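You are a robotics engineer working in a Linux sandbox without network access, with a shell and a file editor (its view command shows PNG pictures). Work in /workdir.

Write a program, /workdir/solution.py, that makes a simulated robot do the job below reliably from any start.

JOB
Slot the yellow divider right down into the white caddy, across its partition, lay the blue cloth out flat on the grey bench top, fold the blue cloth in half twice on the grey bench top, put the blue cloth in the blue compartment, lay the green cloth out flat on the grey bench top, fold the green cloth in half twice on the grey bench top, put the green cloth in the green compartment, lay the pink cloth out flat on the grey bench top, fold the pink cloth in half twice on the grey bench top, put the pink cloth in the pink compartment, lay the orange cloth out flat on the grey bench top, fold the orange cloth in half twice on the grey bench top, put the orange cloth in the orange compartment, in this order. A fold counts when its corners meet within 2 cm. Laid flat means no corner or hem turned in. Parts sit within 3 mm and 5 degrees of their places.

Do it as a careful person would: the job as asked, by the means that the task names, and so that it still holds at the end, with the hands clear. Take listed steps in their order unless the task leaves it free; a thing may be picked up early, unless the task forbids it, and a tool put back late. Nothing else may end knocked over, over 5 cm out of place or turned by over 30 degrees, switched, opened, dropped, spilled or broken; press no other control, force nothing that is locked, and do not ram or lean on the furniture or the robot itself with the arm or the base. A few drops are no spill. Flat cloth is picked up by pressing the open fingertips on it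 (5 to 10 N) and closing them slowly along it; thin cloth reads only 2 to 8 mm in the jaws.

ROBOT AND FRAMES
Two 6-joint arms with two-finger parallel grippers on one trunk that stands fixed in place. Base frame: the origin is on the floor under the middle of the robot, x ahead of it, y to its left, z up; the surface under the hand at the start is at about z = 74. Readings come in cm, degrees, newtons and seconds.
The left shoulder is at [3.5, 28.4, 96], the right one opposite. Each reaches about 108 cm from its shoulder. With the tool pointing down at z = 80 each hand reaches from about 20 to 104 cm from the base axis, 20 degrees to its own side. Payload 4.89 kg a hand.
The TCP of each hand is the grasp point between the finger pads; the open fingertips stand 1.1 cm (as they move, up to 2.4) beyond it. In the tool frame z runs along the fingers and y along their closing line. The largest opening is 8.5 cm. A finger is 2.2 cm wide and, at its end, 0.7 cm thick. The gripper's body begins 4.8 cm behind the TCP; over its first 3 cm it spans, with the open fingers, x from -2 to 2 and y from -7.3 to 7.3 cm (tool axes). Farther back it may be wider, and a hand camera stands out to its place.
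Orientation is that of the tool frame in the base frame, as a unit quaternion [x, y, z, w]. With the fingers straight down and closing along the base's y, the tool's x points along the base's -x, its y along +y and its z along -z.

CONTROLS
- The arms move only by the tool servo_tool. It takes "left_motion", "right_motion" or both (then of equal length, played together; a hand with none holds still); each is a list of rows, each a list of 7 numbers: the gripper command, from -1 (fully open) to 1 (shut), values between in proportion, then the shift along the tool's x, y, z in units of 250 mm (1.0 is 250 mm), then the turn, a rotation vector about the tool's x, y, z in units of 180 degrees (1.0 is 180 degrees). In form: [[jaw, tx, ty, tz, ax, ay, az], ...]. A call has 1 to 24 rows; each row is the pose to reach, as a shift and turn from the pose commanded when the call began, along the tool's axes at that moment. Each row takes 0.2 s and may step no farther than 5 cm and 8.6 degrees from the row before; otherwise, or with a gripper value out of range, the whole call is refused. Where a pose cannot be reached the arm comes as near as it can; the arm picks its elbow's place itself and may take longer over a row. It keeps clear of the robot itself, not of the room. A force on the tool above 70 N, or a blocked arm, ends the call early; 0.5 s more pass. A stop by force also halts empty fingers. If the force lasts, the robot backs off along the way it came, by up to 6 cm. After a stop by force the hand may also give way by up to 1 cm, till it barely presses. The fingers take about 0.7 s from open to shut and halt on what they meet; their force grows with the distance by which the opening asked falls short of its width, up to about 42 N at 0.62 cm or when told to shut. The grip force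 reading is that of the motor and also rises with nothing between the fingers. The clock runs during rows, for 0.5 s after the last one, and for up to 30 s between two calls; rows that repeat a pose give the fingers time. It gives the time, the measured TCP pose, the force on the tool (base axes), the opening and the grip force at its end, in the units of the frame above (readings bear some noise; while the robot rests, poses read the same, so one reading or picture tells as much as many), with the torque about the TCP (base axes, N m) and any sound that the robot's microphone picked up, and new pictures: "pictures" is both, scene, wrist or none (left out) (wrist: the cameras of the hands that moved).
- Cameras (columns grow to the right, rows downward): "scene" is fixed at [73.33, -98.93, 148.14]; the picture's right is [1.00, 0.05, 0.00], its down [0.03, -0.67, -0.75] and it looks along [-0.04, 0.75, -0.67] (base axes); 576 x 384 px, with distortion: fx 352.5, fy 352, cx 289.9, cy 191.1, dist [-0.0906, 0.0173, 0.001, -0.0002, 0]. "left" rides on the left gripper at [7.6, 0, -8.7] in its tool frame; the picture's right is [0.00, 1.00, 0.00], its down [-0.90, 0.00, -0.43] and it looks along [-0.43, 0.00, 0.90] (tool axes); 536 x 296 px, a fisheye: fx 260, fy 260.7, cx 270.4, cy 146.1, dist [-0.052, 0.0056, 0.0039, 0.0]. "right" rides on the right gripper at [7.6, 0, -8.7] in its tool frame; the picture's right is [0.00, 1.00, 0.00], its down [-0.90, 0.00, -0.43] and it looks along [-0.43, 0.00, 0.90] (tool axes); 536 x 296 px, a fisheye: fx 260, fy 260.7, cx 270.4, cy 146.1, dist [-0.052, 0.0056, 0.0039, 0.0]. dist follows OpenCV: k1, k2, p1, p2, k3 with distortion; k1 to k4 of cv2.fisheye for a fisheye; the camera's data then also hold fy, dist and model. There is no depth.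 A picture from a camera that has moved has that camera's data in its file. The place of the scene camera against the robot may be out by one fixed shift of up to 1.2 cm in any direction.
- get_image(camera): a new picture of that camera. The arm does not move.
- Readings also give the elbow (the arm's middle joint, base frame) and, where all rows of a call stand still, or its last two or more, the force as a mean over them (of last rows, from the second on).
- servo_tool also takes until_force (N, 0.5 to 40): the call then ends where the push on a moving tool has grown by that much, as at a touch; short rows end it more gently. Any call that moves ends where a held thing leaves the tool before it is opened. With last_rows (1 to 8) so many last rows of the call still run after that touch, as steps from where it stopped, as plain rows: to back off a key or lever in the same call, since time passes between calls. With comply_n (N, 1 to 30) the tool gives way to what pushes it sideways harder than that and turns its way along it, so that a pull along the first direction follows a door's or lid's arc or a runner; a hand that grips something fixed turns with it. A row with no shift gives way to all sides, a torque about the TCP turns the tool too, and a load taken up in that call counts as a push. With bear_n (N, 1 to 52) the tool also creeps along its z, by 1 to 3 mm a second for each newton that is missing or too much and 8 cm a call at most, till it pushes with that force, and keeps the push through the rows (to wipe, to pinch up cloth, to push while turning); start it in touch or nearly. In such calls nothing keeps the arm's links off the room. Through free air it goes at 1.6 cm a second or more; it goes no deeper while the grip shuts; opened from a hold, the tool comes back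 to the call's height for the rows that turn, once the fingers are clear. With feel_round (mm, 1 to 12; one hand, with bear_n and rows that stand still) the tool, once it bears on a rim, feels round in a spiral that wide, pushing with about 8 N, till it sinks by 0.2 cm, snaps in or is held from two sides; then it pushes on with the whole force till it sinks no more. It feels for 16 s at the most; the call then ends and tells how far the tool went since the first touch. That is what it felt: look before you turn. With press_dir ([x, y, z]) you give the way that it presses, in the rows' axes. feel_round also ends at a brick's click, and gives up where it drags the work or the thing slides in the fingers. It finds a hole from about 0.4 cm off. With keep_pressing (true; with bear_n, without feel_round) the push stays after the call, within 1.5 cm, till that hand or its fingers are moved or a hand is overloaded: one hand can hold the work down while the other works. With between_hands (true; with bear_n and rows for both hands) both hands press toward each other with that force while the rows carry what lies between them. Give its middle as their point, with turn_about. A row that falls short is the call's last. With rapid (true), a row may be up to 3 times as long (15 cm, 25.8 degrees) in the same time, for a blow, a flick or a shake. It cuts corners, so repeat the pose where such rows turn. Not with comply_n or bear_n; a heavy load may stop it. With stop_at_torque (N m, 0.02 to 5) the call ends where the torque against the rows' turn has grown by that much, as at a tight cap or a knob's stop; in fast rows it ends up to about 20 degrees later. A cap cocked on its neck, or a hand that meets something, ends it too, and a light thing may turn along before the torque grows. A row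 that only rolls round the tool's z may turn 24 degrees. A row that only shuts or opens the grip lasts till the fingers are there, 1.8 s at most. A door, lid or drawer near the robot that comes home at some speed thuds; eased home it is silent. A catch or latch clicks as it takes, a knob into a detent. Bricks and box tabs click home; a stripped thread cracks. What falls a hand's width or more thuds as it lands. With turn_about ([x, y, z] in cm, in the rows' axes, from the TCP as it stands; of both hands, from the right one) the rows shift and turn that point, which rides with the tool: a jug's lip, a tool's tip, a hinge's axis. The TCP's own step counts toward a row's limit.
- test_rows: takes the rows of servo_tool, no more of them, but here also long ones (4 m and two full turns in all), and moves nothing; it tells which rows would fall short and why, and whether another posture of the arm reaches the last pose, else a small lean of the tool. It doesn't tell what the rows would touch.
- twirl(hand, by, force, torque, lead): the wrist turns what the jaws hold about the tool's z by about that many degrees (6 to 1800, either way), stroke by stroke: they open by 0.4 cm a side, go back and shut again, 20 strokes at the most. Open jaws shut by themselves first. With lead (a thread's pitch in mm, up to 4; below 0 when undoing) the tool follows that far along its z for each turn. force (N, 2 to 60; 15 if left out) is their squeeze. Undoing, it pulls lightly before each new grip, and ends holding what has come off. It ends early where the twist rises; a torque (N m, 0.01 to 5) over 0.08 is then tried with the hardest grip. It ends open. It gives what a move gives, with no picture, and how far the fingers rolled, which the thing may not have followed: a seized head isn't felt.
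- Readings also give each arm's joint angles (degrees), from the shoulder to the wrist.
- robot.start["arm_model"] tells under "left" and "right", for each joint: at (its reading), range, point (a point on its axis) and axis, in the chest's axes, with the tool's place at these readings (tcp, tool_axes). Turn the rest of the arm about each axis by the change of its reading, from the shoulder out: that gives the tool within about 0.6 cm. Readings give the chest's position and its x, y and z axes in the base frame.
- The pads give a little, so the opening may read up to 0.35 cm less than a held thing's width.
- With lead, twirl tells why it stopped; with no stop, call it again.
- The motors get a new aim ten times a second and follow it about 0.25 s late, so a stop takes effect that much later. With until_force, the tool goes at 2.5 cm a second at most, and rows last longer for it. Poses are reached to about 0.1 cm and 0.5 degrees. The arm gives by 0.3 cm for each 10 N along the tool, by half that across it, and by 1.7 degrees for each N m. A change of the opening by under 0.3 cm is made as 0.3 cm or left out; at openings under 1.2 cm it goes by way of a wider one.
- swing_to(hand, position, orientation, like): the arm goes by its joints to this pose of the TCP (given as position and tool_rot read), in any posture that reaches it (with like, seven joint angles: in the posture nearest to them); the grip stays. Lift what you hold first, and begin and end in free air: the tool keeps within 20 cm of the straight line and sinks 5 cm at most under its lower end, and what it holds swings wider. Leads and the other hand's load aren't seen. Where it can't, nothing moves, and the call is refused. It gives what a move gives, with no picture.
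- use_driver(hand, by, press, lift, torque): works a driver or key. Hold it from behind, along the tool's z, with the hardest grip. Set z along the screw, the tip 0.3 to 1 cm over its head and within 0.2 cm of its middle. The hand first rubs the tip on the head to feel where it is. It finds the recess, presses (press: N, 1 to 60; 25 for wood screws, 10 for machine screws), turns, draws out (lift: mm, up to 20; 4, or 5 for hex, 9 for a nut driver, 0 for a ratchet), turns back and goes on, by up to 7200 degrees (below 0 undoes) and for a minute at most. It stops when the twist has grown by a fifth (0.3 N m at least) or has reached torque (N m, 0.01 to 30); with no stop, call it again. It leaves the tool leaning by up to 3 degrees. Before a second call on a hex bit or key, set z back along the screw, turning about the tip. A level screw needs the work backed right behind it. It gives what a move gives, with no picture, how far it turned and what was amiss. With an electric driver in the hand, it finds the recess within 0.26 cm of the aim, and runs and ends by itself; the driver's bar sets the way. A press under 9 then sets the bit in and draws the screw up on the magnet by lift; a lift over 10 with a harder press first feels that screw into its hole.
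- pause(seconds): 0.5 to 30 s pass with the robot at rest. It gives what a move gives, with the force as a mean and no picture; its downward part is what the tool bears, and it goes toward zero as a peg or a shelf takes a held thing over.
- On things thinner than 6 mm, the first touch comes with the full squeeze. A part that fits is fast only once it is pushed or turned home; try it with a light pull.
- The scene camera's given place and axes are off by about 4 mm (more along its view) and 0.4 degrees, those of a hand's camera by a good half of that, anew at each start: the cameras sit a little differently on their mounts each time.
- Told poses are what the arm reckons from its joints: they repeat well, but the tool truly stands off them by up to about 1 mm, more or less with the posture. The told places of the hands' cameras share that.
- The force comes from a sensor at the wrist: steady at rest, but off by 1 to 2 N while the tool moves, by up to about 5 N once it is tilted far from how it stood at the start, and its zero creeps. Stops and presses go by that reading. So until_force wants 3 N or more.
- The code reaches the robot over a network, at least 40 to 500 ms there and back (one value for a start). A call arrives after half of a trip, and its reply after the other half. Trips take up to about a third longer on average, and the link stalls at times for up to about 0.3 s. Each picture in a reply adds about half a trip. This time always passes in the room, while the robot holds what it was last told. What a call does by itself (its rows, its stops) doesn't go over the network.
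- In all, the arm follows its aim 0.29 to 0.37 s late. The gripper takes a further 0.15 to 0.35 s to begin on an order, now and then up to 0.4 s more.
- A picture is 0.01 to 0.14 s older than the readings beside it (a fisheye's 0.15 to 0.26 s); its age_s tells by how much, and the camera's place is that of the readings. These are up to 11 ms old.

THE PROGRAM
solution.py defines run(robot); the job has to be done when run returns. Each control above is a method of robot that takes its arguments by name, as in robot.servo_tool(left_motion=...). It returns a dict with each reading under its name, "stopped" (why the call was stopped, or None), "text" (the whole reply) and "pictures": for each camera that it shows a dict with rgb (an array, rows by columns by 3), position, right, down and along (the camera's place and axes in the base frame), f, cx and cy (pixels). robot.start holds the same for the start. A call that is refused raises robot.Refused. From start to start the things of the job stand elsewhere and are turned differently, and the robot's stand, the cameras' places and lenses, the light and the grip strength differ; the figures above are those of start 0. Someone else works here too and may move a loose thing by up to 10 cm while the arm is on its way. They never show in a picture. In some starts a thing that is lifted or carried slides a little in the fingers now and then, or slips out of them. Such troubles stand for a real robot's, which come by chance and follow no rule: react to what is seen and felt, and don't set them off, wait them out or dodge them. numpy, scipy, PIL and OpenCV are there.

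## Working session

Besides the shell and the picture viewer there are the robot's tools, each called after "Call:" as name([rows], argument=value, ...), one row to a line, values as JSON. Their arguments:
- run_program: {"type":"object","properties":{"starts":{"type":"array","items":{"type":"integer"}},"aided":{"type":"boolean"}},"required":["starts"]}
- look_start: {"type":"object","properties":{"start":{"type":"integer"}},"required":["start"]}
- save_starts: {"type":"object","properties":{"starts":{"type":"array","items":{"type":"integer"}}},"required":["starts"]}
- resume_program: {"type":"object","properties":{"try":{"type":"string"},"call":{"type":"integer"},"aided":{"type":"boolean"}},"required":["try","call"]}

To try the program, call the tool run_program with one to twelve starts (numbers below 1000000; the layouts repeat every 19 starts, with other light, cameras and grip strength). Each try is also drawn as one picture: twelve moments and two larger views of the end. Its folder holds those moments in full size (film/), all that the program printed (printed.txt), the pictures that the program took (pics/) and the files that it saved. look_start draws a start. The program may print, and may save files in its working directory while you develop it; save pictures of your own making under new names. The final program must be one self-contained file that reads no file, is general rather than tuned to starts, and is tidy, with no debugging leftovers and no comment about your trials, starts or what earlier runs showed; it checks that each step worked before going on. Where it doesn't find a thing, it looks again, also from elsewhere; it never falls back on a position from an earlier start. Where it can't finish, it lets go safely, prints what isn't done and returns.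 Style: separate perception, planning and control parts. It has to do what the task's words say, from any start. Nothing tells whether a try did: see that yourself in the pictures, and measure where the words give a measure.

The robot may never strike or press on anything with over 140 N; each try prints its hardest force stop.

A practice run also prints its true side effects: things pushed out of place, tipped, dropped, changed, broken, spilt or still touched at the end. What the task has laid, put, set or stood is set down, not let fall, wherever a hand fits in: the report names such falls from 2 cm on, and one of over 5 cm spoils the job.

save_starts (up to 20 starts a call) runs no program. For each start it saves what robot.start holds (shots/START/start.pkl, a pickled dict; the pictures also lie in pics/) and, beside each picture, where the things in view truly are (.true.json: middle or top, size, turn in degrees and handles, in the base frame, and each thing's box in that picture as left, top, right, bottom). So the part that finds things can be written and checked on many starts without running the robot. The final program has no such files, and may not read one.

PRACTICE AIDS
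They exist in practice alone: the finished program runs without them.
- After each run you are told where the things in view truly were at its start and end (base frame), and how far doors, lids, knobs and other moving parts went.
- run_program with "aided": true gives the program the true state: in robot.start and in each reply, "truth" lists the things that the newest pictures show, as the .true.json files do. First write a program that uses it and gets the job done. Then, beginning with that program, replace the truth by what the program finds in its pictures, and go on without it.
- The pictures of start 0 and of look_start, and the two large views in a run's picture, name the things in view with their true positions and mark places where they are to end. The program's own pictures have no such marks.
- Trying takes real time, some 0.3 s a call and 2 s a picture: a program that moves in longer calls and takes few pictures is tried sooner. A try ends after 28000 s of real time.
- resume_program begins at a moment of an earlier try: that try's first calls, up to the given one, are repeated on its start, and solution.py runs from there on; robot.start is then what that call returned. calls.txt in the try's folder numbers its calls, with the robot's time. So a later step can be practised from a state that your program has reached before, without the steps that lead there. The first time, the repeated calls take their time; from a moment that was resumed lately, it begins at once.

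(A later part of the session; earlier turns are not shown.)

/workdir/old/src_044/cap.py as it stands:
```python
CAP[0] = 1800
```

```bash
cd /workdir; cat src/p5_control.py src/p6_hands.py
```

```text
# ======================================================================================
# Control
# ======================================================================================

class Arms:
    """Moves the hands through poses of the base frame, and takes pictures."""

    MOST_ROWS = 24

    def __init__(self, robot):
        self.robot = robot
        self.reply = robot.start
        self.opening = {hand: self.width(hand) if self.width(hand) > 1.0 else 0.0 for hand in HANDS}
        self.tint = {}
        self.mount_error = {}

    def width(self, hand):
        return min(self.reply[f"{hand}_gripper_width"], FULL_OPENING)

    def pose(self, hand):
        axes = Rotation.from_quat(self.reply[f"{hand}_tool_rot"]).as_matrix()
        joints = self.reply[f"{hand}_joint angles"]
        return Pose.of(self.reply[f"{hand}_position"], axes, SIDE[hand] * (joints[-1] - joints[0]), self.opening[hand])

    def poses(self, hands=HANDS):
        return {hand: self.pose(hand) for hand in hands}

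    def view_of(self, camera, picture):
        if camera not in self.tint:
            self.tint[camera] = View.tint_of(picture)
        return View(picture, self.tint[camera], self.mount_error.get(camera))

    def look(self, camera):
        return self.view_of(camera, self.robot.get_image(camera=camera)["pictures"][camera])

    def jaw_command(self, opening):
        return 1 - 2 * np.clip(opening, LEAST_OPENING, FULL_OPENING) / FULL_OPENING if opening > 0.01 else 1.0

    def rows(self, paths):
        """The controls' arguments for equally long lists of poses, one row for each."""
        motions = {}
        for hand, now in self.poses(paths).items():
            rows, turned = motions.setdefault(f"{hand}_motion", []), np.zeros(3)
            for pose in paths[hand]:
                short = Rotation.from_matrix(now.axes.T @ pose.axes).as_rotvec() / np.pi
                long = short - 2 * unit(short)
                turned = short if norm(short - turned) <= norm(long - turned) else long
                shift = now.axes.T @ (pose.position - now.position) / 25.0
                rows.append(np.r_[self.jaw_command(pose.opening), shift, turned].tolist())
        return motions

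    def paths(self, stages, step, step_turn=8.0):
        """Divides the straight ways between stages into rows. Each stage gives poses for the same hands."""
        paths = {hand: [pose] for hand, pose in self.poses(stages[0]).items()}
        for stage in stages:
            legs = {hand: (paths[hand][-1], stage[hand]) for hand in paths}
            count = int(np.ceil(max(max(norm(b.position - a.position) / step, 1,
                                        np.hypot(abs(b.yaw - a.yaw) + abs(b.roll - a.roll), b.lean - a.lean) / step_turn)
                                    for a, b in legs.values())))
            for hand, (a, b) in legs.items():
                paths[hand] += [a.toward(b, (row + 1) / count) for row in range(count)]
        return {hand: path[1:] for hand, path in paths.items()}

    def can_follow(self, stages):
        """Asks the robot whether the arms would get through the stages."""
        paths = {hand: path[:self.MOST_ROWS] for hand, path in self.paths(stages, 100, 120).items()}
        try:
            reply = self.robot.test_rows(**self.rows(paths))
        except self.robot.Refused:
            return True
        return not any(f"{hand} hand would fall short" in reply for hand in HANDS)

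    def play(self, paths, **options):
        """Plays equally long lists of poses. Gives why it stopped, or None."""
        try:
            self.reply = self.robot.servo_tool(**self.rows(paths), **options)
        except self.robot.Refused as refusal:
            raise Trouble(f"a move was refused ({refusal})") from refusal
        for hand, path in paths.items():
            self.opening[hand] = path[-1].opening
        return self.reply["stopped"]

    def move(self, stages, step=4.5, **options):
        """Moves hands together along straight lines through stages. Gives why it stopped, or None."""
        paths = self.paths(stages, step)
        while any(paths.values()):
            part = {hand: path[:self.MOST_ROWS] for hand, path in paths.items()}
            stopped, done = self.play(part, **options), self.MOST_ROWS
            if stopped and "left the tool" in stopped and any(self.opening[hand] > 0 for hand in part):
                done = int(np.argmin(sum(norm([pose.position for pose in path] - self.pose(hand).position)
                                         for hand, path in part.items())))
            elif stopped:
                return stopped
            elif "bear_n" not in options and not self.arrive({hand: path[-1] for hand, path in part.items()}, step):
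                return "a hand fell short of its goal"
            paths = {hand: path[done:] for hand, path in paths.items()}
        return None

    def is_at(self, hand, goal):
        now = self.pose(hand)
        return norm(now.position - goal.position) < 1.0 and abs(now.yaw - goal.yaw) + abs(now.lean - goal.lean) < 5

    def arrive(self, goals, step):
        """Whether the hands are at their goals, or get there at a second go."""
        if not all(self.is_at(*item) for item in goals.items()):
            self.play({hand: path[:self.MOST_ROWS] for hand, path in self.paths([goals] * 2, step).items()})
        return all(self.is_at(*item) for item in goals.items())

    def follow(self, stages, **options):
        """A move that has to reach its end."""
        stopped = self.move(stages, **options)
        if stopped:
            raise Trouble(stopped)

    def shut(self, hands, rows=3, **options):
        """Shuts the fingers in even steps, with the hands at rest."""
        return self.play({hand: [now.but(opening=width) for width in
                                 (*np.linspace(now.opening, LEAST_OPENING, rows), 0.0, 0.0)]
                          for hand, now in self.poses(hands).items()}, **options)

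    def open(self, hands, opening):
        self.play({hand: [now.but(opening=opening)] * 2 for hand, now in self.poses(hands).items()})


class Hands:
    """What the hands do over the bench."""

    def __init__(self, arms, reach):
        self.arms, self.reach = arms, reach

    def route(self, *stages):
        """The way to the first of some stages and on through the others; a hand that has no part in them rests."""
        now = self.arms.poses()
        route = self.reach.route(now, stages[0]) + [self.reach.with_rests(stage, now) for stage in stages[1:]]
        moving = [hand for hand in HANDS
                  if hand in stages[0] or not all(self.arms.is_at(hand, stage[hand]) for stage in route)]
        return [{hand: stage[hand] for hand in moving} for stage in route]

    def travel(self, *stages):
        self.arms.follow(self.route(*stages))

    def find(self, plans):
        """The first of some plans that the arms can carry out, or None."""
        likely = itertools.islice((plan for plan in plans if plan.suits(self.reach)), 40)
        return next((plan for plan in likely if self.arms.can_follow(self.route(*plan.landmarks(self.reach)))), None)

    def choose(self, plans):
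        plan = self.find(plans)
        if plan is None:
            raise Trouble("the arms cannot get at it")
        return plan

    def lifts(self, hands, *heights):
        return [raised(self.arms.poses(hands), height) for height in heights]

    def holding(self, least=0.02):
        return [hand for hand in HANDS if self.arms.opening[hand] == 0 and self.arms.width(hand) > least]

    def check_hold(self, hands, least=0.02):
        if len(self.holding(least)) < len(hands):
            raise Trouble("the fingers hold nothing")

    def feel(self, hand, point, yaw, above=1.2, press=4):
        """Presses the shut fingertips on a surface at about a point. Gives the surface's height."""
        pose = touching(point, point[2], yaw)
        self.travel({hand: pose.raised(above)})
        self.arms.move([{hand: pose.raised(-1.0)}], step=0.25, until_force=press)
        self.arms.move(self.lifts([hand], 0, 0, 0), bear_n=press)
        return self.arms.pose(hand).tips[2]

    # ---- the divider ----

    def take(self, hand, grip):
        self.arms.follow([{hand: grip}], step=0.5, until_force=8)
        self.arms.shut([hand])
        self.check_hold([hand])

    def carry(self, hand, goal):
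        """Lifts what a hand holds straight up to a goal's height, and takes it there."""
        self.arms.follow([{hand: self.arms.pose(hand).at(z=goal.position[2])}, {hand: goal}, {hand: goal}], step=2)
        self.check_hold([hand])

    def slot(self, hand, seat):
        """Works the held divider down toward its seat. Gives how far above it the divider has stopped."""
        self.arms.move([{hand: pose} for pose in slotting(seat)], step=0.3, until_force=18)
        self.check_hold([hand])
        return self.arms.pose(hand).position[2] - divider_grip(seat).position[2]

    def put_back(self, hand, grip):
        self.carry(hand, grip.raised(7))
        self.arms.move([{hand: grip}], step=0.4, until_force=8)

    # ---- cloth ----

    def pinch(self, poses):
        """Presses the open fingertips on cloth, shuts them along it and lifts a little."""
        self.travel(*(raised(poses, height) for height in (0.9, 0.4, 0.18)))
        self.arms.shut(poses, rows=int(1.4 * max(pose.opening for pose in poses.values()) + 0.6), bear_n=7)
        self.arms.move(self.lifts(poses, 0.25, 0.3, 0.35, 0.5, 3))
        self.check_hold(poses, 0.12)

    def lay(self, plan, opening=RELEASE):
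        """Lays the hanging cloth down and lets go of it."""
        self.check_hold(plan.grips)
        self.arms.follow(plan.descent(), step=2.7)
        self.arms.open(plan.grips, opening)
        self.arms.move([plan.retreat(opening)], step=2)

    def spread(self, plan):
        """Lifts a cloth till it hangs free, and lays it down along the plan's track."""
        self.pinch(plan.grips)
        self.arms.follow(plan.ascent(self.reach), step=4)
        self.lay(self.stretch(plan) if len(plan.grips) == 2 else plan, 1.5)

    def stretch(self, plan):
        """Draws the hands apart till the cloth between them is just taut. Gives the plan for that span."""
        widest = replace(plan, track=plan.track.spanning(1.3 * CLOTH_SIDE))
        self.arms.move([widest.hanging()], step=0.2, until_force=3)
        left, right = self.arms.poses().values()
        return replace(plan, track=plan.track.spanning(norm(left.tips - right.tips) - 0.4))

    def stroke(self, plan):
        self.travel(*plan.approach())
        self.arms.follow(plan.push(), bear_n=5)

    def fold(self, plan):
        self.pinch(plan.grips)
        self.arms.follow(plan.ascent(self.reach), step=2.7)
        self.lay(plan)

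    def clamp(self, plan):
        """Clamps the overhanging corners and lifts them."""
        self.travel(plan.approach())
        self.arms.move([plan.entry()], step=0.5, until_force=8)
        if not all(self.arms.is_at(*item) for item in plan.entry().items()):
            raise Trouble("the fingers did not get under it")
        self.arms.follow(plan.closing())
        self.check_hold(plan.approach(), 0.12)
        self.arms.follow(plan.ascent(), step=2.7)

    def put_down(self, plan):
        """Lays the clamped cloth down and draws the fingers out."""
        self.check_hold(plan.retreat())
        self.arms.follow(plan.descent(), step=2)
        self.arms.open(plan.retreat(), RELEASE)
        self.arms.move([plan.retreat()], step=1)

    def let_go(self, spot):
        """Opens and clears the hands. A cloth that hangs from them is first laid down about a spot."""
        held = self.arms.poses(self.holding())
        if any(pose.tips[2] > spot[2] + 5 for pose in held.values()):
            shift = spot - np.mean([pose.tips for pose in held.values()], 0)
            stages = [{hand: self.reach.drawn_in(hand, pose.but(position=pose.position + by)) for hand, pose in held.items()}
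                      for by in (at_height(shift, 0) - [7, 0, 0], shift + [7, 0, 2])]
            self.arms.move(self.route(*stages), step=2.7)
        self.arms.open(HANDS, 3.0)
        self.arms.move([{hand: self.reach.drawn_in(hand, now.raised(8)) for hand, now in self.arms.poses().items()}])


class Lookout:
    """Takes the hands' cameras to where they are needed, and keeps what they have shown."""

    def __init__(self, hands):
        self.hands, self.arms, self.reach = hands, hands.arms, hands.reach
        self.bench = BenchMap()
        self.caddy = None
        self.bare_labels = set(CLOTHS)
        self.hand = "right"  # the leading hand, which is the one on the caddy's side

    @property
    def z(self):
        return self.reach.bench_z

    def look_from(self, hand, pose):
        pose = self.reach.drawn_in(hand, pose)
        self.arms.move(self.hands.route({hand: pose}, {hand: pose}))
        return self.arms.look(hand)

    def look_down(self, xy, height):
        """Takes a picture from over a place, with the leading hand where it can get there."""
        options = {hand: self.reach.lookout(hand, xy, self.z + height, self.arms.pose(hand).yaw) for hand in HANDS}
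        hand = min(HANDS, key=lambda hand: options[hand][0] + 5 * (hand != self.hand))
        view = self.look_from(hand, options[hand][1] or self.reach.rest(hand))
        if self.caddy:
            self.bench.update(view, self.z)
        return view

    def search(self, name, spot, first_views):
        """Gives what 'spot' finds in the first picture that shows it, looking over the whole bench if need be."""
        further = (self.look_down(xy, 50) for xy in ((60, -40), (75, -15), (45, -15), (45, 25), (75, 25)))
        for view in itertools.chain(first_views, further):
            found = spot(view)
            if found:
                return found, view
        raise Trouble(f"the {name} is nowhere to be seen")

    def note_caddy(self, caddy):
        self.caddy = caddy
        self.bench.solids["caddy"] = rectangle(caddy.position, caddy.yaw, CADDY_SIDE + 2, CADDY_SIDE + 2)

    def see_caddy(self):
        caddy, view = self.search("caddy", lambda view: spot_caddy(view, self.z),
                                  [self.look_down(self.caddy.position[:2], 42)])
        if self.bare_labels:
            self.note_caddy(measure_caddy([view], caddy, self.bare_labels)[0])
        elif norm(caddy.position - self.caddy.position) > 1.5:
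            self.note_caddy(caddy)
        return view

    def survey(self):
        """Finds the caddy, and from it the bench's height and the true place of the leading hand's camera."""
        self.note_caddy(self.search("caddy", lambda view: spot_caddy(view, self.z), [self.arms.look("scene")])[0])
        self.hand = min(HANDS, key=lambda hand: norm(self.caddy.position - self.reach.base[hand]))
        views, side = [self.see_caddy()], SIDE[self.hand]
        for inward, height, yaw, lean in ((8, 32, 90, -22), (0, 20, 0, -18), (-4, 30, -90, -22), (34, 30, -90, 8)):
            place = self.caddy.position[:2] - [0, side * inward]
            views.append(self.look_from(self.hand, viewpoint(place, self.z + height, -side * yaw, lean)))
        caddy, _ = measure_caddy(views, self.caddy, calibrate=True, height_leeway=5)
        floor = self.hands.feel(self.hand, caddy.to_base([*LABELS["blue"], 0]), 0.0)
        caddy, self.arms.mount_error[self.hand] = measure_caddy(
            views, Placed(at_height(caddy.position, floor), caddy.yaw), calibrate=True)
        self.note_caddy(caddy)
        self.reach.bench_z = floor - CADDY_FLOOR
        return views

    def see_divider(self):
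        """Measures the caddy, and the divider in its stand."""
        views = self.survey()
        divider, _ = self.search("upright divider", lambda view: spot_divider(view, self.z + 5.8), views)
        divider = measure_divider(views, replace(divider, yaw=wrap(divider.yaw, 180)))
        self.bench.solids["stand"] = rectangle(divider.position, divider.yaw, *STAND_SIZE)
        return divider

    @cached_property
    def edge(self):
        """The bench's near edge."""
        views = (self.look_down(np.array([self.bench.solids["caddy"][:, 0].min() - nearer, y]), 32)
                 for nearer, y in ((0, 0), (0, 15), (10, 0)))
        edge, _ = self.search("bench's edge", lambda view: measure_edge(view, self.bench.near_edge(), self.z), views)
        self.reach.bench_x = edge.position[0]
        return edge

    def see_cloth(self, colour, height, thickness, near=None):
        """Looks at a cloth, from elsewhere if need be, till its whole outline shows. None if it isn't on the bench."""
        elsewhere = [(55, 0), (75, 25), (75, -25), (50, 35)]
        cloth = None
        for _ in range(7):
            near = self.bench.place_of(colour) if near is None else near
            if near is None and not elsewhere:
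                break
            near = elsewhere.pop(0) if near is None else near
            cloth = find_cloth(self.look_down(near, height), colour, self.z + thickness, near, self.bench.solids["caddy"])
            if cloth and cloth.whole:
                break
            near, height = cloth and cloth.middle, min(height + 5, 55)
        return cloth
```

```bash
cd /workdir; cat src/p7_job.py
```

```text
# ======================================================================================
# The job
# ======================================================================================

class Step:
    def __init__(self, lookout):
        self.lookout, self.hands, self.arms, self.reach = lookout, lookout.hands, lookout.arms, lookout.reach


class DividerStep(Step):
    """Takes the divider from its stand and slots it into the caddy."""

    name = "slotting the divider into the caddy"

    def do(self):
        divider = None
        for _ in range(5):
            try:
                self.carry_in(divider or self.lookout.see_divider())
            except Trouble as trouble:
                print(f"The divider needs another go: {trouble}.")
            divider = self.feel_in_slot() if self.lookout.caddy else None
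            if divider and abs(divider_seat(self.lookout.caddy).to_own(divider.to_base(DIVIDER_ENDS))[:, 2]).max() < 0.3:
                return
        raise Trouble("the divider would not go home")

    def holds(self, view):
        return divider_in_place(view, divider_seat(self.lookout.caddy))

    def carry_in(self, divider):
        """Carries the divider into its slot, or back to where it stood if it doesn't go in."""
        hand, caddy = self.lookout.hand, self.lookout.caddy
        if not divider_in_place(self.lookout.look_from(hand, divider_grip(divider, 3.0).raised(4)), divider):
            raise Trouble("it has been moved")
        try:
            self.hands.take(hand, divider_grip(divider, 3.0))
            self.hands.carry(hand, slotting(divider_seat(caddy))[0])
            view = self.arms.look(hand)
            if sum(label_in_place(view, caddy, colour) for colour in CLOTHS) < 2:
                raise Trouble("the caddy has been moved")
            if self.hands.slot(hand, divider_seat(caddy)) > 0.6:
                raise Trouble("it has not found its slot")
        except Trouble:
            if self.hands.holding():
                self.hands.put_back(hand, divider_grip(divider))
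            raise
        finally:
            self.arms.open([hand], 3.0)

    def feel_in_slot(self):
        """The divider's pose, from a press on either end, if it stands in its slot. Otherwise None."""
        if not self.holds(self.lookout.see_caddy()):
            return None
        hand, seat = self.lookout.hand, divider_seat(self.lookout.caddy)
        tops = seat.to_base(DIVIDER_ENDS + [0, 0, DIVIDER_SIZE[2] / 2])
        near, far = (self.hands.feel(hand, top, seat.yaw - 90 * SIDE[hand], CADDY_HEIGHT + 0.5) - top[2] for top in tops)
        return Placed(seat.to_base([0, 0, (near + far) / 2]), seat.yaw, heading([norm(tops[1] - tops[0]), near - far]))


class ClothStep(Step):
    """Lays a cloth out, folds it twice and puts it away. Where a part of that turns out badly, it starts afresh."""

    MOST_ATTEMPTS, MOST_MOVES = 7, 90
    PATIENCE = 6  # after so many fruitless spreads with two hands the cloth is hung from one corner

    def __init__(self, lookout, colour):
        super().__init__(lookout)
        self.colour = colour
        self.name = f"laying out, folding and putting away the {colour} cloth"
        self.moves = iter(range(self.MOST_MOVES))
        self.patience = self.PATIENCE
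        self.clearings = 3  # how often another cloth may yet be laid aside
        self.leeway = 0.0  # how much of the checks' safety margin is given up
        self.near = None  # where the cloth was last laid down
        self.laid = np.zeros(2)  # the way that it was laid down
        self.shunned = []  # the places where pinching it is of no use
        self.missed = False  # whether a pinch has failed since
        self.dangled = False  # whether the cloth has hung over the bench's edge since
        self.stroked = []  # the hems that have been stroked out since

    def do(self):
        for attempt in range(self.MOST_ATTEMPTS):
            self.leeway = 0.07 * attempt
            try:
                return self.stow(self.fold_again(self.fold(self.lay_flat())))
            except Trouble as trouble:
                self.recover(trouble)
        raise Trouble(f"the {self.colour} cloth went wrong time after time")

    def holds(self, view):
        return label_covered(view, self.lookout.caddy, self.colour)

    def recover(self, trouble):
        print(f"The {self.colour} cloth needs another go: {trouble}.")
        self.hands.let_go(self.spot())

    def room(self):
        return Room(self.lookout.bench, self.colour)

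    def spot(self):
        edge = self.lookout.edge
        return work_spot(self.room(), edge)

    def note_laid(self, spot, way):
        self.lookout.bench.forget(self.colour)
        self.near, self.laid, self.shunned, self.stroked = spot[:2], way, [], []
        self.missed = self.dangled = False

    def see(self, height, thickness):
        cloth = self.lookout.see_cloth(self.colour, height, thickness, self.near)
        if cloth is None:
            raise Trouble("it is not on the bench")
        return cloth

    # ---- laying out ----

    def lay_flat(self):
        """Spreads and smooths the cloth till nothing is turned in. Gives the flat cloth."""
        limit = -0.15
        for _ in self.moves:
            try:
                cloth = self.lookout.see_cloth(self.colour, 38 if self.near is None else 48, 0.15, self.near)
                if cloth is None:
                    self.take_out()
                    continue
                if cloth.opened > 0.58:
                    self.patience = self.PATIENCE
                if cloth.opened > 0.76 or cloth.opened > 0.66 and cloth.dent() < 3:
                    if not self.dangled or self.stroked and cloth.frame[:2, 0].mean() < self.lookout.edge.position[0] + 0.3:
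                        self.dangle(cloth)
                        continue
                    if cloth.unevenness() <= limit:
                        return cloth
                    limit = min(limit + 0.02, 0.2)
                    if self.stroke(cloth):
                        continue
                if not self.make_room():
                    self.spread(cloth, self.spot())
            except Trouble as trouble:
                self.recover(trouble)
        raise Trouble("it would not lie flat")

    def spread(self, cloth, spot):
        """A small bite is apt to leave the layers below behind; a large one holds more surely."""
        most_hands = 2 if self.patience > 0 else 1
        opening = LARGE_BITE if cloth.opened > 0.58 or self.missed else SMALL_BITE
        plan = self.hands.choose(spreads(cloth, spot, self.reach, self.room(), self.shunned, self.laid, most_hands, opening))
        try:
            self.hands.spread(plan)
        except Trouble:
            if opening == LARGE_BITE:
                missed = [hand for hand in plan.grips if hand not in self.hands.holding(0.12)]
                self.shunned += [plan.grips[hand].xy for hand in missed or plan.grips]
            self.missed = True
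            raise
        self.patience = self.patience - 1 if len(plan.grips) == 2 else self.PATIENCE
        self.note_laid(spot, plan.track.way)

    def dangle(self, cloth):
        self.dangled = True
        self.hands.stroke(self.hands.choose(danglings(cloth.frame, self.spot(), self.lookout.edge)))

    def stroke(self, cloth):
        """Strokes out the hem that needs it most. Gives whether there was one to be tried."""
        hems = hems_to_stroke(cloth, self.laid, self.stroked)
        if hems:
            self.stroked.append(hems[0].outward)
            self.hands.stroke(self.hands.choose(strokings(hems[0], self.reach.bench_z)))
        return bool(hems)

    def make_room(self):
        """Lays another cloth aside if it lies where this one is to be laid out. Gives whether there was one."""
        spot = self.spot()
        others = set(self.lookout.bench.cloths_in(rectangle(spot, 0, CLOTH_SIDE, CLOTH_SIDE))) - {self.colour}
        if not others or self.clearings == 0:
            return False
        self.clearings -= 1
        other = ClothStep(self.lookout, min(others))
        cloth, room = other.see(42, 0.15), other.room()
        plan = self.hands.choose(spreads(cloth, spot, self.reach, room, [], other.laid, 1, LARGE_BITE))
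        self.hands.pinch(plan.grips)
        self.arms.follow(plan.ascent(self.reach)[:1], step=4)
        self.hands.let_go(place_aside(spot, room))
        self.lookout.look_down(spot[:2] + [15, 0], 48)
        return True

    def take_out(self):
        """Takes the cloth out of the caddy and lays it on the bench."""
        view, spot = self.lookout.see_caddy(), self.spot()
        caddy = self.lookout.caddy
        for place in places_in_caddy(view, caddy, self.colour):
            if all(norm(place[:2] - tried) > 2 for tried in self.shunned):
                self.shunned.append(place[:2])
                bites = [Bite(place, direction(caddy.yaw + by), direction(caddy.yaw + by + 90), LARGE_BITE) for by in (0, 90)]
                plan = self.hands.choose(one_hand_spreads(bites, spot, self.reach, self.room()))
                self.hands.spread(plan)
                self.lookout.bare_labels.add(self.colour)
                return self.note_laid(spot, plan.track.way)
        raise Trouble("it is nowhere to be seen")

    # ---- folding and putting away ----

    def fold(self, flat):
        self.flip(flat.frame)
        cloth = self.see(42, 0.4)
        self.shunned = list(cloth.frame[:2])
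        if cloth.first_fold_error(self.laid) > self.leeway:
            raise Trouble("the corners of the first fold don't meet")
        return cloth

    def flip(self, frame):
        """Folds the first side of the cloth's frame onto the opposite one."""
        plan = self.slide_out(frame, lambda frame: flippings(frame, self.lookout.edge))
        self.hands.clamp(plan)
        self.hands.put_down(plan)
        self.note_laid(self.near + [CLOTH_SIDE / 4, 0], direction(180))

    def slide_out(self, frame, planner):
        """Slides the cloth till its frame's first side overhangs the bench's edge, at a place that suits a planner.

        Gives the planner's plan for the cloth as it then lies.
        """
        options = berths(frame, self.lookout.edge, self.room(), self.reach, planner)
        berth = next((berth for berth in options if self.hands.find(planner(berth))), None)
        if berth is None:
            raise Trouble("the arms cannot work at the bench's edge")
        for _ in range(3):
            self.hands.stroke(self.hands.choose(slidings(frame, berth, self.reach, self.lookout.hand)))
            self.lookout.bench.forget(self.colour)
            self.near, self.shunned = berth.mean(0), []
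            frame = unbent(self.see(32 + norm(berth[1] - berth[0]) / 2, 0.3).frame, berth)
            if (abs(frame - berth)[:2] < [0.45, 2.0]).all():
                return self.hands.choose(planner(frame))
        raise Trouble("it would not slide to the bench's edge")

    def fold_again(self, doubled):
        """Gives the direction in which the cloth's four own corners then lie."""
        side = SIDE[self.lookout.hand]
        self.flip(np.roll(doubled.frame, int(side), 0))
        self.patience = 0
        return unit([1, side])

    def stow(self, open_corner):
        hand, caddy = self.lookout.hand, self.lookout.caddy
        cloth = self.see(30, 0.7)
        if cloth.second_fold_error(open_corner) > self.leeway:
            raise Trouble("the corners of the second fold don't meet")
        frame = np.roll(cloth.frame, HANDS.index(hand) - np.argmax(cloth.frame @ open_corner), 0)
        plan = self.slide_out(frame, lambda frame: stowings(frame, self.lookout.edge, hand, caddy, self.colour, self.reach))
        self.hands.clamp(plan)
        view = self.arms.look(hand)
        if not any(label_in_place(view, caddy, colour) for colour in CLOTHS):
            self.hands.let_go(self.spot())
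            self.lookout.see_caddy()
            raise Trouble("the caddy has been moved")
        self.hands.put_down(plan)
        self.lookout.bench.forget(self.colour)
        self.lookout.bare_labels.discard(self.colour)
        view = self.lookout.look_down(caddy.to_base([*LABELS[self.colour], 0])[:2], 30)
        if stowing_error(view, caddy, self.colour) > 2 * self.leeway:
            self.take_out()
            raise Trouble("it did not stay folded in its compartment")


def run(robot):
    lookout = Lookout(Hands(Arms(robot), Reach(robot.start)))
    steps = [DividerStep(lookout)] + [ClothStep(lookout, colour) for colour in CLOTHS]
    done = []
    try:
        for step in steps:
            step.do()
            done.append(step)
        view = lookout.see_caddy()
        done = [step for step in steps if step.holds(view)]
    except Trouble as trouble:
        print(f"Giving up: {trouble}.")
    with contextlib.suppress(Trouble):
        lookout.hands.travel(lookout.reach.with_rests({}, lookout.arms.poses()))
    undone = [step.name for step in steps if step not in done]
    print("Not done: " + "; ".join(undone) + "." if undone else "The job is done.")
```

```bash
cd /workdir; cat src/p2_cloth.py
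```

```text
# ---- the cloths and the room on the bench ----------------------------------------------

@dataclass
class Corner:
    """A corner of a cloth's outline."""
    tip: np.ndarray
    ahead: np.ndarray  # the way its side runs, anticlockwise round the cloth
    behind: np.ndarray  # the way its other side runs
    straight: tuple  # how far each of these two sides runs straight
    place: float  # how far along the outline it lies
    promise: float  # how much it looks like one of the cloth's own four corners, lying flat
    pointed: float  # 1 for a right or sharp angle, less for a blunt one


@dataclass
class Hem:
    """A side of a cloth that lies nearly flat."""
    ends: np.ndarray
    outward: np.ndarray
    short: np.ndarray  # at either end, how much of the cloth's length is missing between this side and the opposite one
    nicks: np.ndarray  # at either end, how much of the corner is missing


class Cloth:
    """A cloth's outline as seen from above."""

    STEP = 0.2

    def __init__(self, outline, top):
        self.top = top
        outline = ndimage.gaussian_filter1d(outline, 1.5, axis=0, mode="wrap")
        run = np.r_[0, np.cumsum(norm(np.roll(outline, -1, 0) - outline))]
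        self.perimeter = run[-1]
        places = np.arange(0, self.perimeter, self.STEP)
        self.outline = np.stack([np.interp(places, run[:-1], c, period=self.perimeter) for c in outline.T], -1)
        self.area = area(self.outline)
        self.opened = self.area / CLOTH_SIDE ** 2
        self.middle = centroid(self.outline)
        outward = -leftward(unit(np.roll(self.outline, -2, 0) - np.roll(self.outline, 2, 0)))
        self.whole = bool(top.read(top.seen, self.outline + 0.5 * outward).min() > 0.5)
        beside, beyond = (top.read(top.hsv[..., 2], self.outline + gap * outward) for gap in (0.7, 2.0))
        self.shadow = np.clip(1 - beside / (beyond + 1e-6), 0, 0.3)

    def stretch_of(self, index, start, end):
        """The indices of the outline between two distances from one of its points."""
        return (index + np.round(np.linspace(start, end, int(abs(end - start) / self.STEP) + 1) / self.STEP)
                ).astype(int) % len(self.outline)

    def corners(self):
        reach = int(1.6 / self.STEP)
        ahead = np.roll(self.outline, -reach, 0) - self.outline
        before = self.outline - np.roll(self.outline, reach, 0)
        bend = np.degrees(np.arctan2(cross(before, ahead), (before * ahead).sum(1)))
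        peaks = (bend > 30) & (bend == ndimage.maximum_filter1d(bend, 2 * reach + 1, mode="wrap"))
        return [self.corner_at(index) for index in np.flatnonzero(peaks)]

    def corner_at(self, index):
        lines, straight, roughness = [], [], 0.0
        for sense in (1, -1):
            near = self.outline[self.stretch_of(index, 0.8 * sense, 3.8 * sense)]
            point, way = fit_line(near)
            lines.append((point, way))
            roughness = max(roughness, cross(way, near - point).std())
            far = self.outline[self.stretch_of(index, 0.8 * sense, CLOTH_SIDE * sense)] - point
            astray = abs(cross(way, far)) > 0.25 + 0.08 * (far @ way)
            straight.append(0.8 + self.STEP * np.argmax(np.r_[astray, True]))
        (_, ahead), (_, behind) = lines
        angle = np.degrees(np.arctan2(cross(ahead, behind), ahead @ behind)) % 360
        tip = crossing(*lines) if 60 < angle < 135 else self.outline[index]
        blunt = norm(tip - self.outline[index])
        shadow = self.shadow[self.stretch_of(index, -4, 4)].mean()
        doubt = (((angle - 90) / 14) ** 2 + (roughness / 0.11) ** 2 + (max(blunt - 0.4, 0) / 0.7) ** 2
                 + (max(shadow - 0.01, 0) / 0.04) ** 2 + (3 / min(straight)) ** 2)
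        return Corner(tip if blunt < 1.2 else self.outline[index], ahead, behind, tuple(straight),
                      index * self.STEP, float(1 / (1 + doubt / 3) ** 2), float(np.clip((145 - angle) / 45, 0, 1)))

    @cached_property
    def frame(self):
        """The corners of the four straight sides that fit the outline best, anticlockwise from the robot's side on."""
        box = rectangle(*bounding_box(self.outline))
        sides = []
        for a, b in zip(box, np.roll(box, -1, 0)):
            point, way = a, unit(b - a)
            share = (self.outline - a) @ way / norm(b - a)
            for tolerance in (1.2, 0.5, 0.3):
                near = (abs(cross(way, self.outline - point)) < tolerance) & (abs(share - 0.5) < 0.4)
                if near.sum() * self.STEP > 0.3 * norm(b - a):
                    point, way = fit_line(self.outline[near][np.argsort(share[near])])
            sides.append((point, way))
        corners = np.array([crossing(sides[k - 1], sides[k]) for k in range(4)])
        return np.roll(corners, -np.argmin([way[1] for _, way in sides]), 0)

    @property
    def sides(self):
        return norm(np.roll(self.frame, -1, 0) - self.frame)

    def dent(self):
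        """How far the outline strays from its frame."""
        return max(abs(depth_inside(self.outline, point)) for point in along_sides(self.frame, 12))

    def unevenness(self):
        """By how much the outline falls short of that of a flat cloth; zero or less if nothing is turned in."""
        diagonals = np.ptp(self.outline @ unit(self.frame[:2] - self.frame[2:]).T, axis=0)
        return max(CLOTH_SIDE - 1.0 - self.sides.min(), self.dent() - 1.0, np.sqrt(2) * CLOTH_SIDE - 1.9 - diagonals.min())

    def hems(self):
        for k in range(4):
            a, b, c, d = np.roll(self.frame, -k, 0)
            yield Hem(np.array([a, b]), -leftward(unit(b - a)), np.clip(CLOTH_SIDE - 0.3 - norm([d - a, c - b]), 0, 4),
                      np.array([max(-depth_inside(self.outline, end), 0) for end in (a, b)]))

    def stagger(self, toward):
        """How far apart the layers of a folded cloth end at the corner that lies toward a direction."""
        before, corner, after = np.roll(self.frame, 1 - np.argmax(self.frame @ toward), 0)[:3]
        near = self.outline[norm(self.outline - corner) < 9]
        ways = unit(corner - before), unit(corner - after)
        tips = [near[np.argmax(near @ (outward + 0.25 * along))] for outward, along in (ways, ways[::-1])]
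        return float(norm(tips[0] - tips[1]))

    def first_fold_error(self, crease):
        """By how much the outline falls short of that of a well doubled cloth; zero or less if the corners meet."""
        stagger = max(self.stagger(sense * leftward(crease) - crease) for sense in (1, -1))
        widths, lengths = np.sort(self.sides).reshape(2, 2)
        return max(lengths[1] - CLOTH_SIDE - 0.65, CLOTH_SIDE - 1.5 - lengths[0], widths[1] - CLOTH_SIDE / 2 - 0.75,
                   stagger - 1.4, self.dent() - 1.3)

    def rumple(self):
        """How sharply the shade changes well inside the outline, as it does round a flap that lies on top."""
        slope = ndimage.gaussian_gradient_magnitude(np.log(self.top.rgb.sum(-1) + 1e-3), 1.5) / self.top.cell
        inner = ndimage.binary_erosion(self.top.filled(self.outline), iterations=round(3.1 / self.top.cell))
        return float(np.percentile(slope[inner], 97)) if inner.any() else np.inf

    def second_fold_error(self, open_corner):
        """The same for a cloth that is folded twice."""
        return max(self.sides.max() - CLOTH_SIDE / 2 - 0.42, self.stagger(open_corner) - 1.5, self.dent() - 1.2,
                   5 * (self.rumple() - 0.2))


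def fit_line(points):
    """A point on the line through the points, and the way that they run along it."""
    middle = points.mean(0)
    way = np.linalg.svd(points - middle, full_matrices=False)[2][0]
    return middle, way if way @ (points[-1] - points[0]) >= 0 else -way


def crossing(first, second):
    (p, u), (q, v) = first, second
    return p + u * cross(q - p, v) / cross(u, v)


def find_cloth(view, colour, z, near, ignore=None):
    """The cloth of a colour near a place, or None. What lies in the polygon 'ignore' is left out."""
    top = TopView(view, z, near, 30, 0.12)
    wanted = ~top.filled(ignore) if ignore is not None else True
    core = top.mask(colour) & wanted
    rough = top.outlines(core, 45)
    if not rough:
        return None
    patch = top.filled(rough[0])
    hue, saturation = COLOURS[colour][0], np.median(top.hsv[..., 1][patch & core])
    mask = (abs(wrap(top.hsv[..., 0] - hue)) < COLOURS[colour][1] + 4) & (top.hsv[..., 1] > 0.5 * saturation)
    mask &= ndimage.binary_dilation(patch, iterations=12) & wanted
    return Cloth(top.outlines(ndimage.binary_closing(mask | patch & ndimage.binary_erosion(patch, iterations=4),
                                                     iterations=2), 0)[0], top)


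def stowing_error(view, caddy, colour):
    """By how much a cloth falls short of lying folded within its compartment. Its outline takes in its label."""
    middle = caddy.to_base([*LABELS[colour], 0.3])
    cloth = find_cloth(view, colour, middle[2], middle)
    if cloth is None or not label_covered(view, caddy, colour):
        return np.inf
    farthest = abs(caddy.to_own(at_height(cloth.outline, middle[2]))[:, :2] - LABELS[colour]).max()
    return max(farthest - 9.5, cloth.sides.max() - 15.6, 5 * (cloth.rumple() - 0.28))


def places_in_caddy(view, caddy, colour):
    """The places, clear of the caddy's walls, that show a cloth's colour; those off its own label first."""
    places = [place for label in sorted(LABELS, key=lambda label: label == colour) for place in on_label(label, 5)]
    return [caddy.to_base(place) for place in places
            if view.share_of(colour, caddy.to_base(at_height(along_sides(rectangle(place, 0, 3, 3), 3), 0.5))) > 0.8]


def measure_edge(view, rough_x, z):
    """The bench's edge, from the steepest fall in brightness about a rough guess, or None. Its x axis points inward."""
    if rough_x <= 0:
        return None
    rough = Placed(np.array([rough_x, 0.0, z]), 0.0)
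    grid = np.stack(np.meshgrid(np.arange(-4, 4.01, 0.1), np.arange(-25, 25.01, 0.5), indexing="ij"), -1)
    points = rough.to_base(at_height(grid, 0))
    pixels = view.project(points)
    hsv = cv2.cvtColor(view.sample(pixels), cv2.COLOR_RGB2HSV)
    rise = ndimage.gaussian_filter(hsv[..., 2] * (1 - hsv[..., 1]), (1.5, 1), order=(1, 0))
    bare = (view.sees(pixels) & ~view.behind_fingers(pixels)).all(0) & (hsv[-25:, :, 1].mean(0) < 0.12)
    found = points[rise.argmax(0), np.arange(len(bare)), :2][bare]
    point, way = np.median(found, 0) if len(found) else 0, direction(rough.yaw + 90)
    for tolerance in (1.0, 0.4, 0.2):
        near = abs(cross(way, found - point)) < tolerance
        if near.sum() < 25:
            return None
        point, way = fit_line(found[near])
    return Placed(at_height(crossing((point, way), (np.zeros(2), direction(0))), rough.position[2]), heading(way) - 90)


class BenchMap:
    """What covers the bench, kept up to date from the pictures."""

    CENTRE, HALF, CELL = (65.0, 0.0), 70, 0.5

    def __init__(self):
        steps = np.arange(int(2 * self.HALF / self.CELL) + 1) * self.CELL - self.HALF
        self.xy = self.CENTRE + np.stack(np.meshgrid(steps, steps, indexing="ij"), -1)
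        self.known, self.blocked = np.zeros((2, len(steps), len(steps)), bool)
        self.cloths = {colour: self.known.copy() for colour in CLOTHS}
        self.solids = {}  # the outlines of the caddy and of the divider's stand

    def cells(self, polygon):
        points = np.round((polygon - self.xy[0, 0]) / self.CELL).astype(np.int32)[:, ::-1]
        return cv2.fillPoly(np.zeros(self.known.shape, np.uint8), [points.copy()], 1) > 0

    def update(self, view, bench_z):
        top = TopView(view, bench_z, self.CENTRE, self.HALF, self.CELL)
        seen = top.seen & (norm(self.xy - view.position[:2]) < view.position[2] - bench_z)
        self.known |= seen
        bare, outside = seen.copy(), ~self.cells(self.solids["caddy"])
        for colour, layer in self.cloths.items():
            cloth = ndimage.binary_opening(top.mask(colour) & outside, iterations=2)
            layer[seen] = ndimage.binary_fill_holes(ndimage.binary_dilation(cloth, iterations=2))[seen]
            bare &= ~layer
        self.blocked[bare] = ((top.hsv[..., 1] > 0.14) | (top.hsv[..., 2] < 0.64))[bare]

    def near_edge(self):
        """Where, seen from the caddy toward the robot, the bench ends."""
        x, y = np.moveaxis(self.xy, -1, 0)
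        counted = self.known & (abs(y) < 25) & (x < self.solids["caddy"][:, 0].min() + 3)
        mostly_floor = (self.blocked & counted).sum(1) > np.maximum(0.7 * counted.sum(1), 20 / self.CELL)
        return x[mostly_floor].max(initial=0)

    def place_of(self, colour):
        patches, count = ndimage.label(self.cloths[colour])
        sizes = np.bincount(patches.ravel())[1:] * self.CELL ** 2
        return self.xy[patches == 1 + np.argmax(sizes)].mean(0) if count and sizes.max() > 60 else None

    def forget(self, colour):
        self.cloths[colour][:] = False

    def cloths_in(self, polygon):
        inside = self.cells(polygon)
        return [colour for colour, layer in self.cloths.items() if layer[inside].sum() * self.CELL ** 2 > 25]


class Room:
    """What is in one cloth's way on the bench: other cloths less so than hard things and the bench's end."""

    def __init__(self, bench, colour):
        self.bench = bench
        hard = [ndimage.binary_opening(bench.blocked | ~bench.known, iterations=2), bench.xy[..., 0] <= bench.near_edge(),
                *map(bench.cells, bench.solids.values())]
        soft = [layer for other, layer in bench.cloths.items() if other != colour]
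        self.hindrance = np.float32(np.any(soft, 0) + 2.0 * np.any(hard, 0))

    def crowding(self, polygon):
        return self.hindrance[self.bench.cells(polygon)].sum() * self.bench.CELL ** 2

    def fingers_fit(self, place):
        return (self.crowding(rectangle(place, 0, 8, 8)) < 110 and place[0] > self.bench.near_edge() + 3
                and all(depth_inside(outline, place) < -3.2 for outline in self.bench.solids.values()))
```

```bash
cd /workdir; cat src/dev3.py; cat src/e35.py; cat src/cap.py
```

```text
_AM = {'left': {'at': [10.23, 14.58, 0.0, 92.03, 106.61, 90.01, 10.23], 'range': [[-170.0, 170.0], [-95.0, 112.0], [0.0, 0.0], [2.0, 164.0], [-66.0, 273.0], [-170.0, 170.0], [-175.0, 175.0]], 'point': [[6.0, 42.0, 0.0], [3.55, 28.42, 0.0], [3.55, 28.42, 0.0], [16.41, 39.41, 41.13], [53.37, 32.74, 29.92], [51.12, 20.24, 29.92], [60.96, 18.47, 19.92]], 'axis': [[0.0, 0.0, -1.0], [0.1776, 0.9841, 0.0], [0.0, 0.0, 0.0], [0.1776, 0.9841, 0.0], [-0.1776, -0.9841, 0.0], [0.9841, -0.1776, -0.0001], [0.0001, -0.0003, 1.0]], 'slides': [False, False, False, False, False, False, False], 'tcp': [60.96, 18.47, 5.72], 'tool_axes': [[-1.0, 0.0, 0.0001], [0.0, 1.0, 0.0003], [-0.0001, 0.0003, -1.0]]}, 'right': {'at': [-4.86, -7.1, 0.0, 104.7, 97.55, 89.95, -4.87], 'range': [[-170.0, 170.0], [-95.0, 112.0], [0.0, 0.0], [2.0, 164.0], [-66.0, 273.0], [-170.0, 170.0], [-175.0, 175.0]], 'point': [[6.0, -42.0, 0.0], [7.17, -28.25, 0.0], [7.17, -28.25, 0.0], [0.83, -40.86, 42.17], [39.54, -44.15, 36.98], [40.62, -31.49, 36.98], [50.57, -32.33, 26.98]], 'axis': [[0.0, 0.0, 1.0], [0.0846, 0.9964, 0.0], [0.0, 0.0, 0.0], [0.0846, 0.9964, 0.0], [-0.0846, -0.9964, 0.0], [-0.9964, 0.0846, 0.0009], [-0.0009, 0.0009, -1.0]], 'slides': [False, False, False, False, False, False, False], 'tcp':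 [50.56, -32.32, 12.77], 'tool_axes': [[-1.0, -0.0003, 0.0009], [-0.0003, 1.0, 0.0009], [-0.0009, 0.0009, -1.0]]}}
def resumed(robot):
    robot = Spy(robot); robot.start = dict(robot.start)
    robot.start.setdefault("arm_model", _AM)
    lo = Lookout(Hands(Arms(robot), Reach(robot.start))); lo.arms.look("scene")
    lo.note_caddy(Placed(at_height(np.array(TRUTH["grey bench top"]["top"]) - [6, 29.3, 0], 74.37), 0.0)); lo.reach.bench_z = 73.92
    lo.bench.solids["stand"] = rectangle(lo.caddy.position + [0, 21, 0], 0, *STAND_SIZE)
    return lo
CAP[0] = 1500
_f1 = Cloth.first_fold_error
Cloth.first_fold_error = lambda self, w: _f1(self, w) - 0.5
CAP[0] = 3000
```

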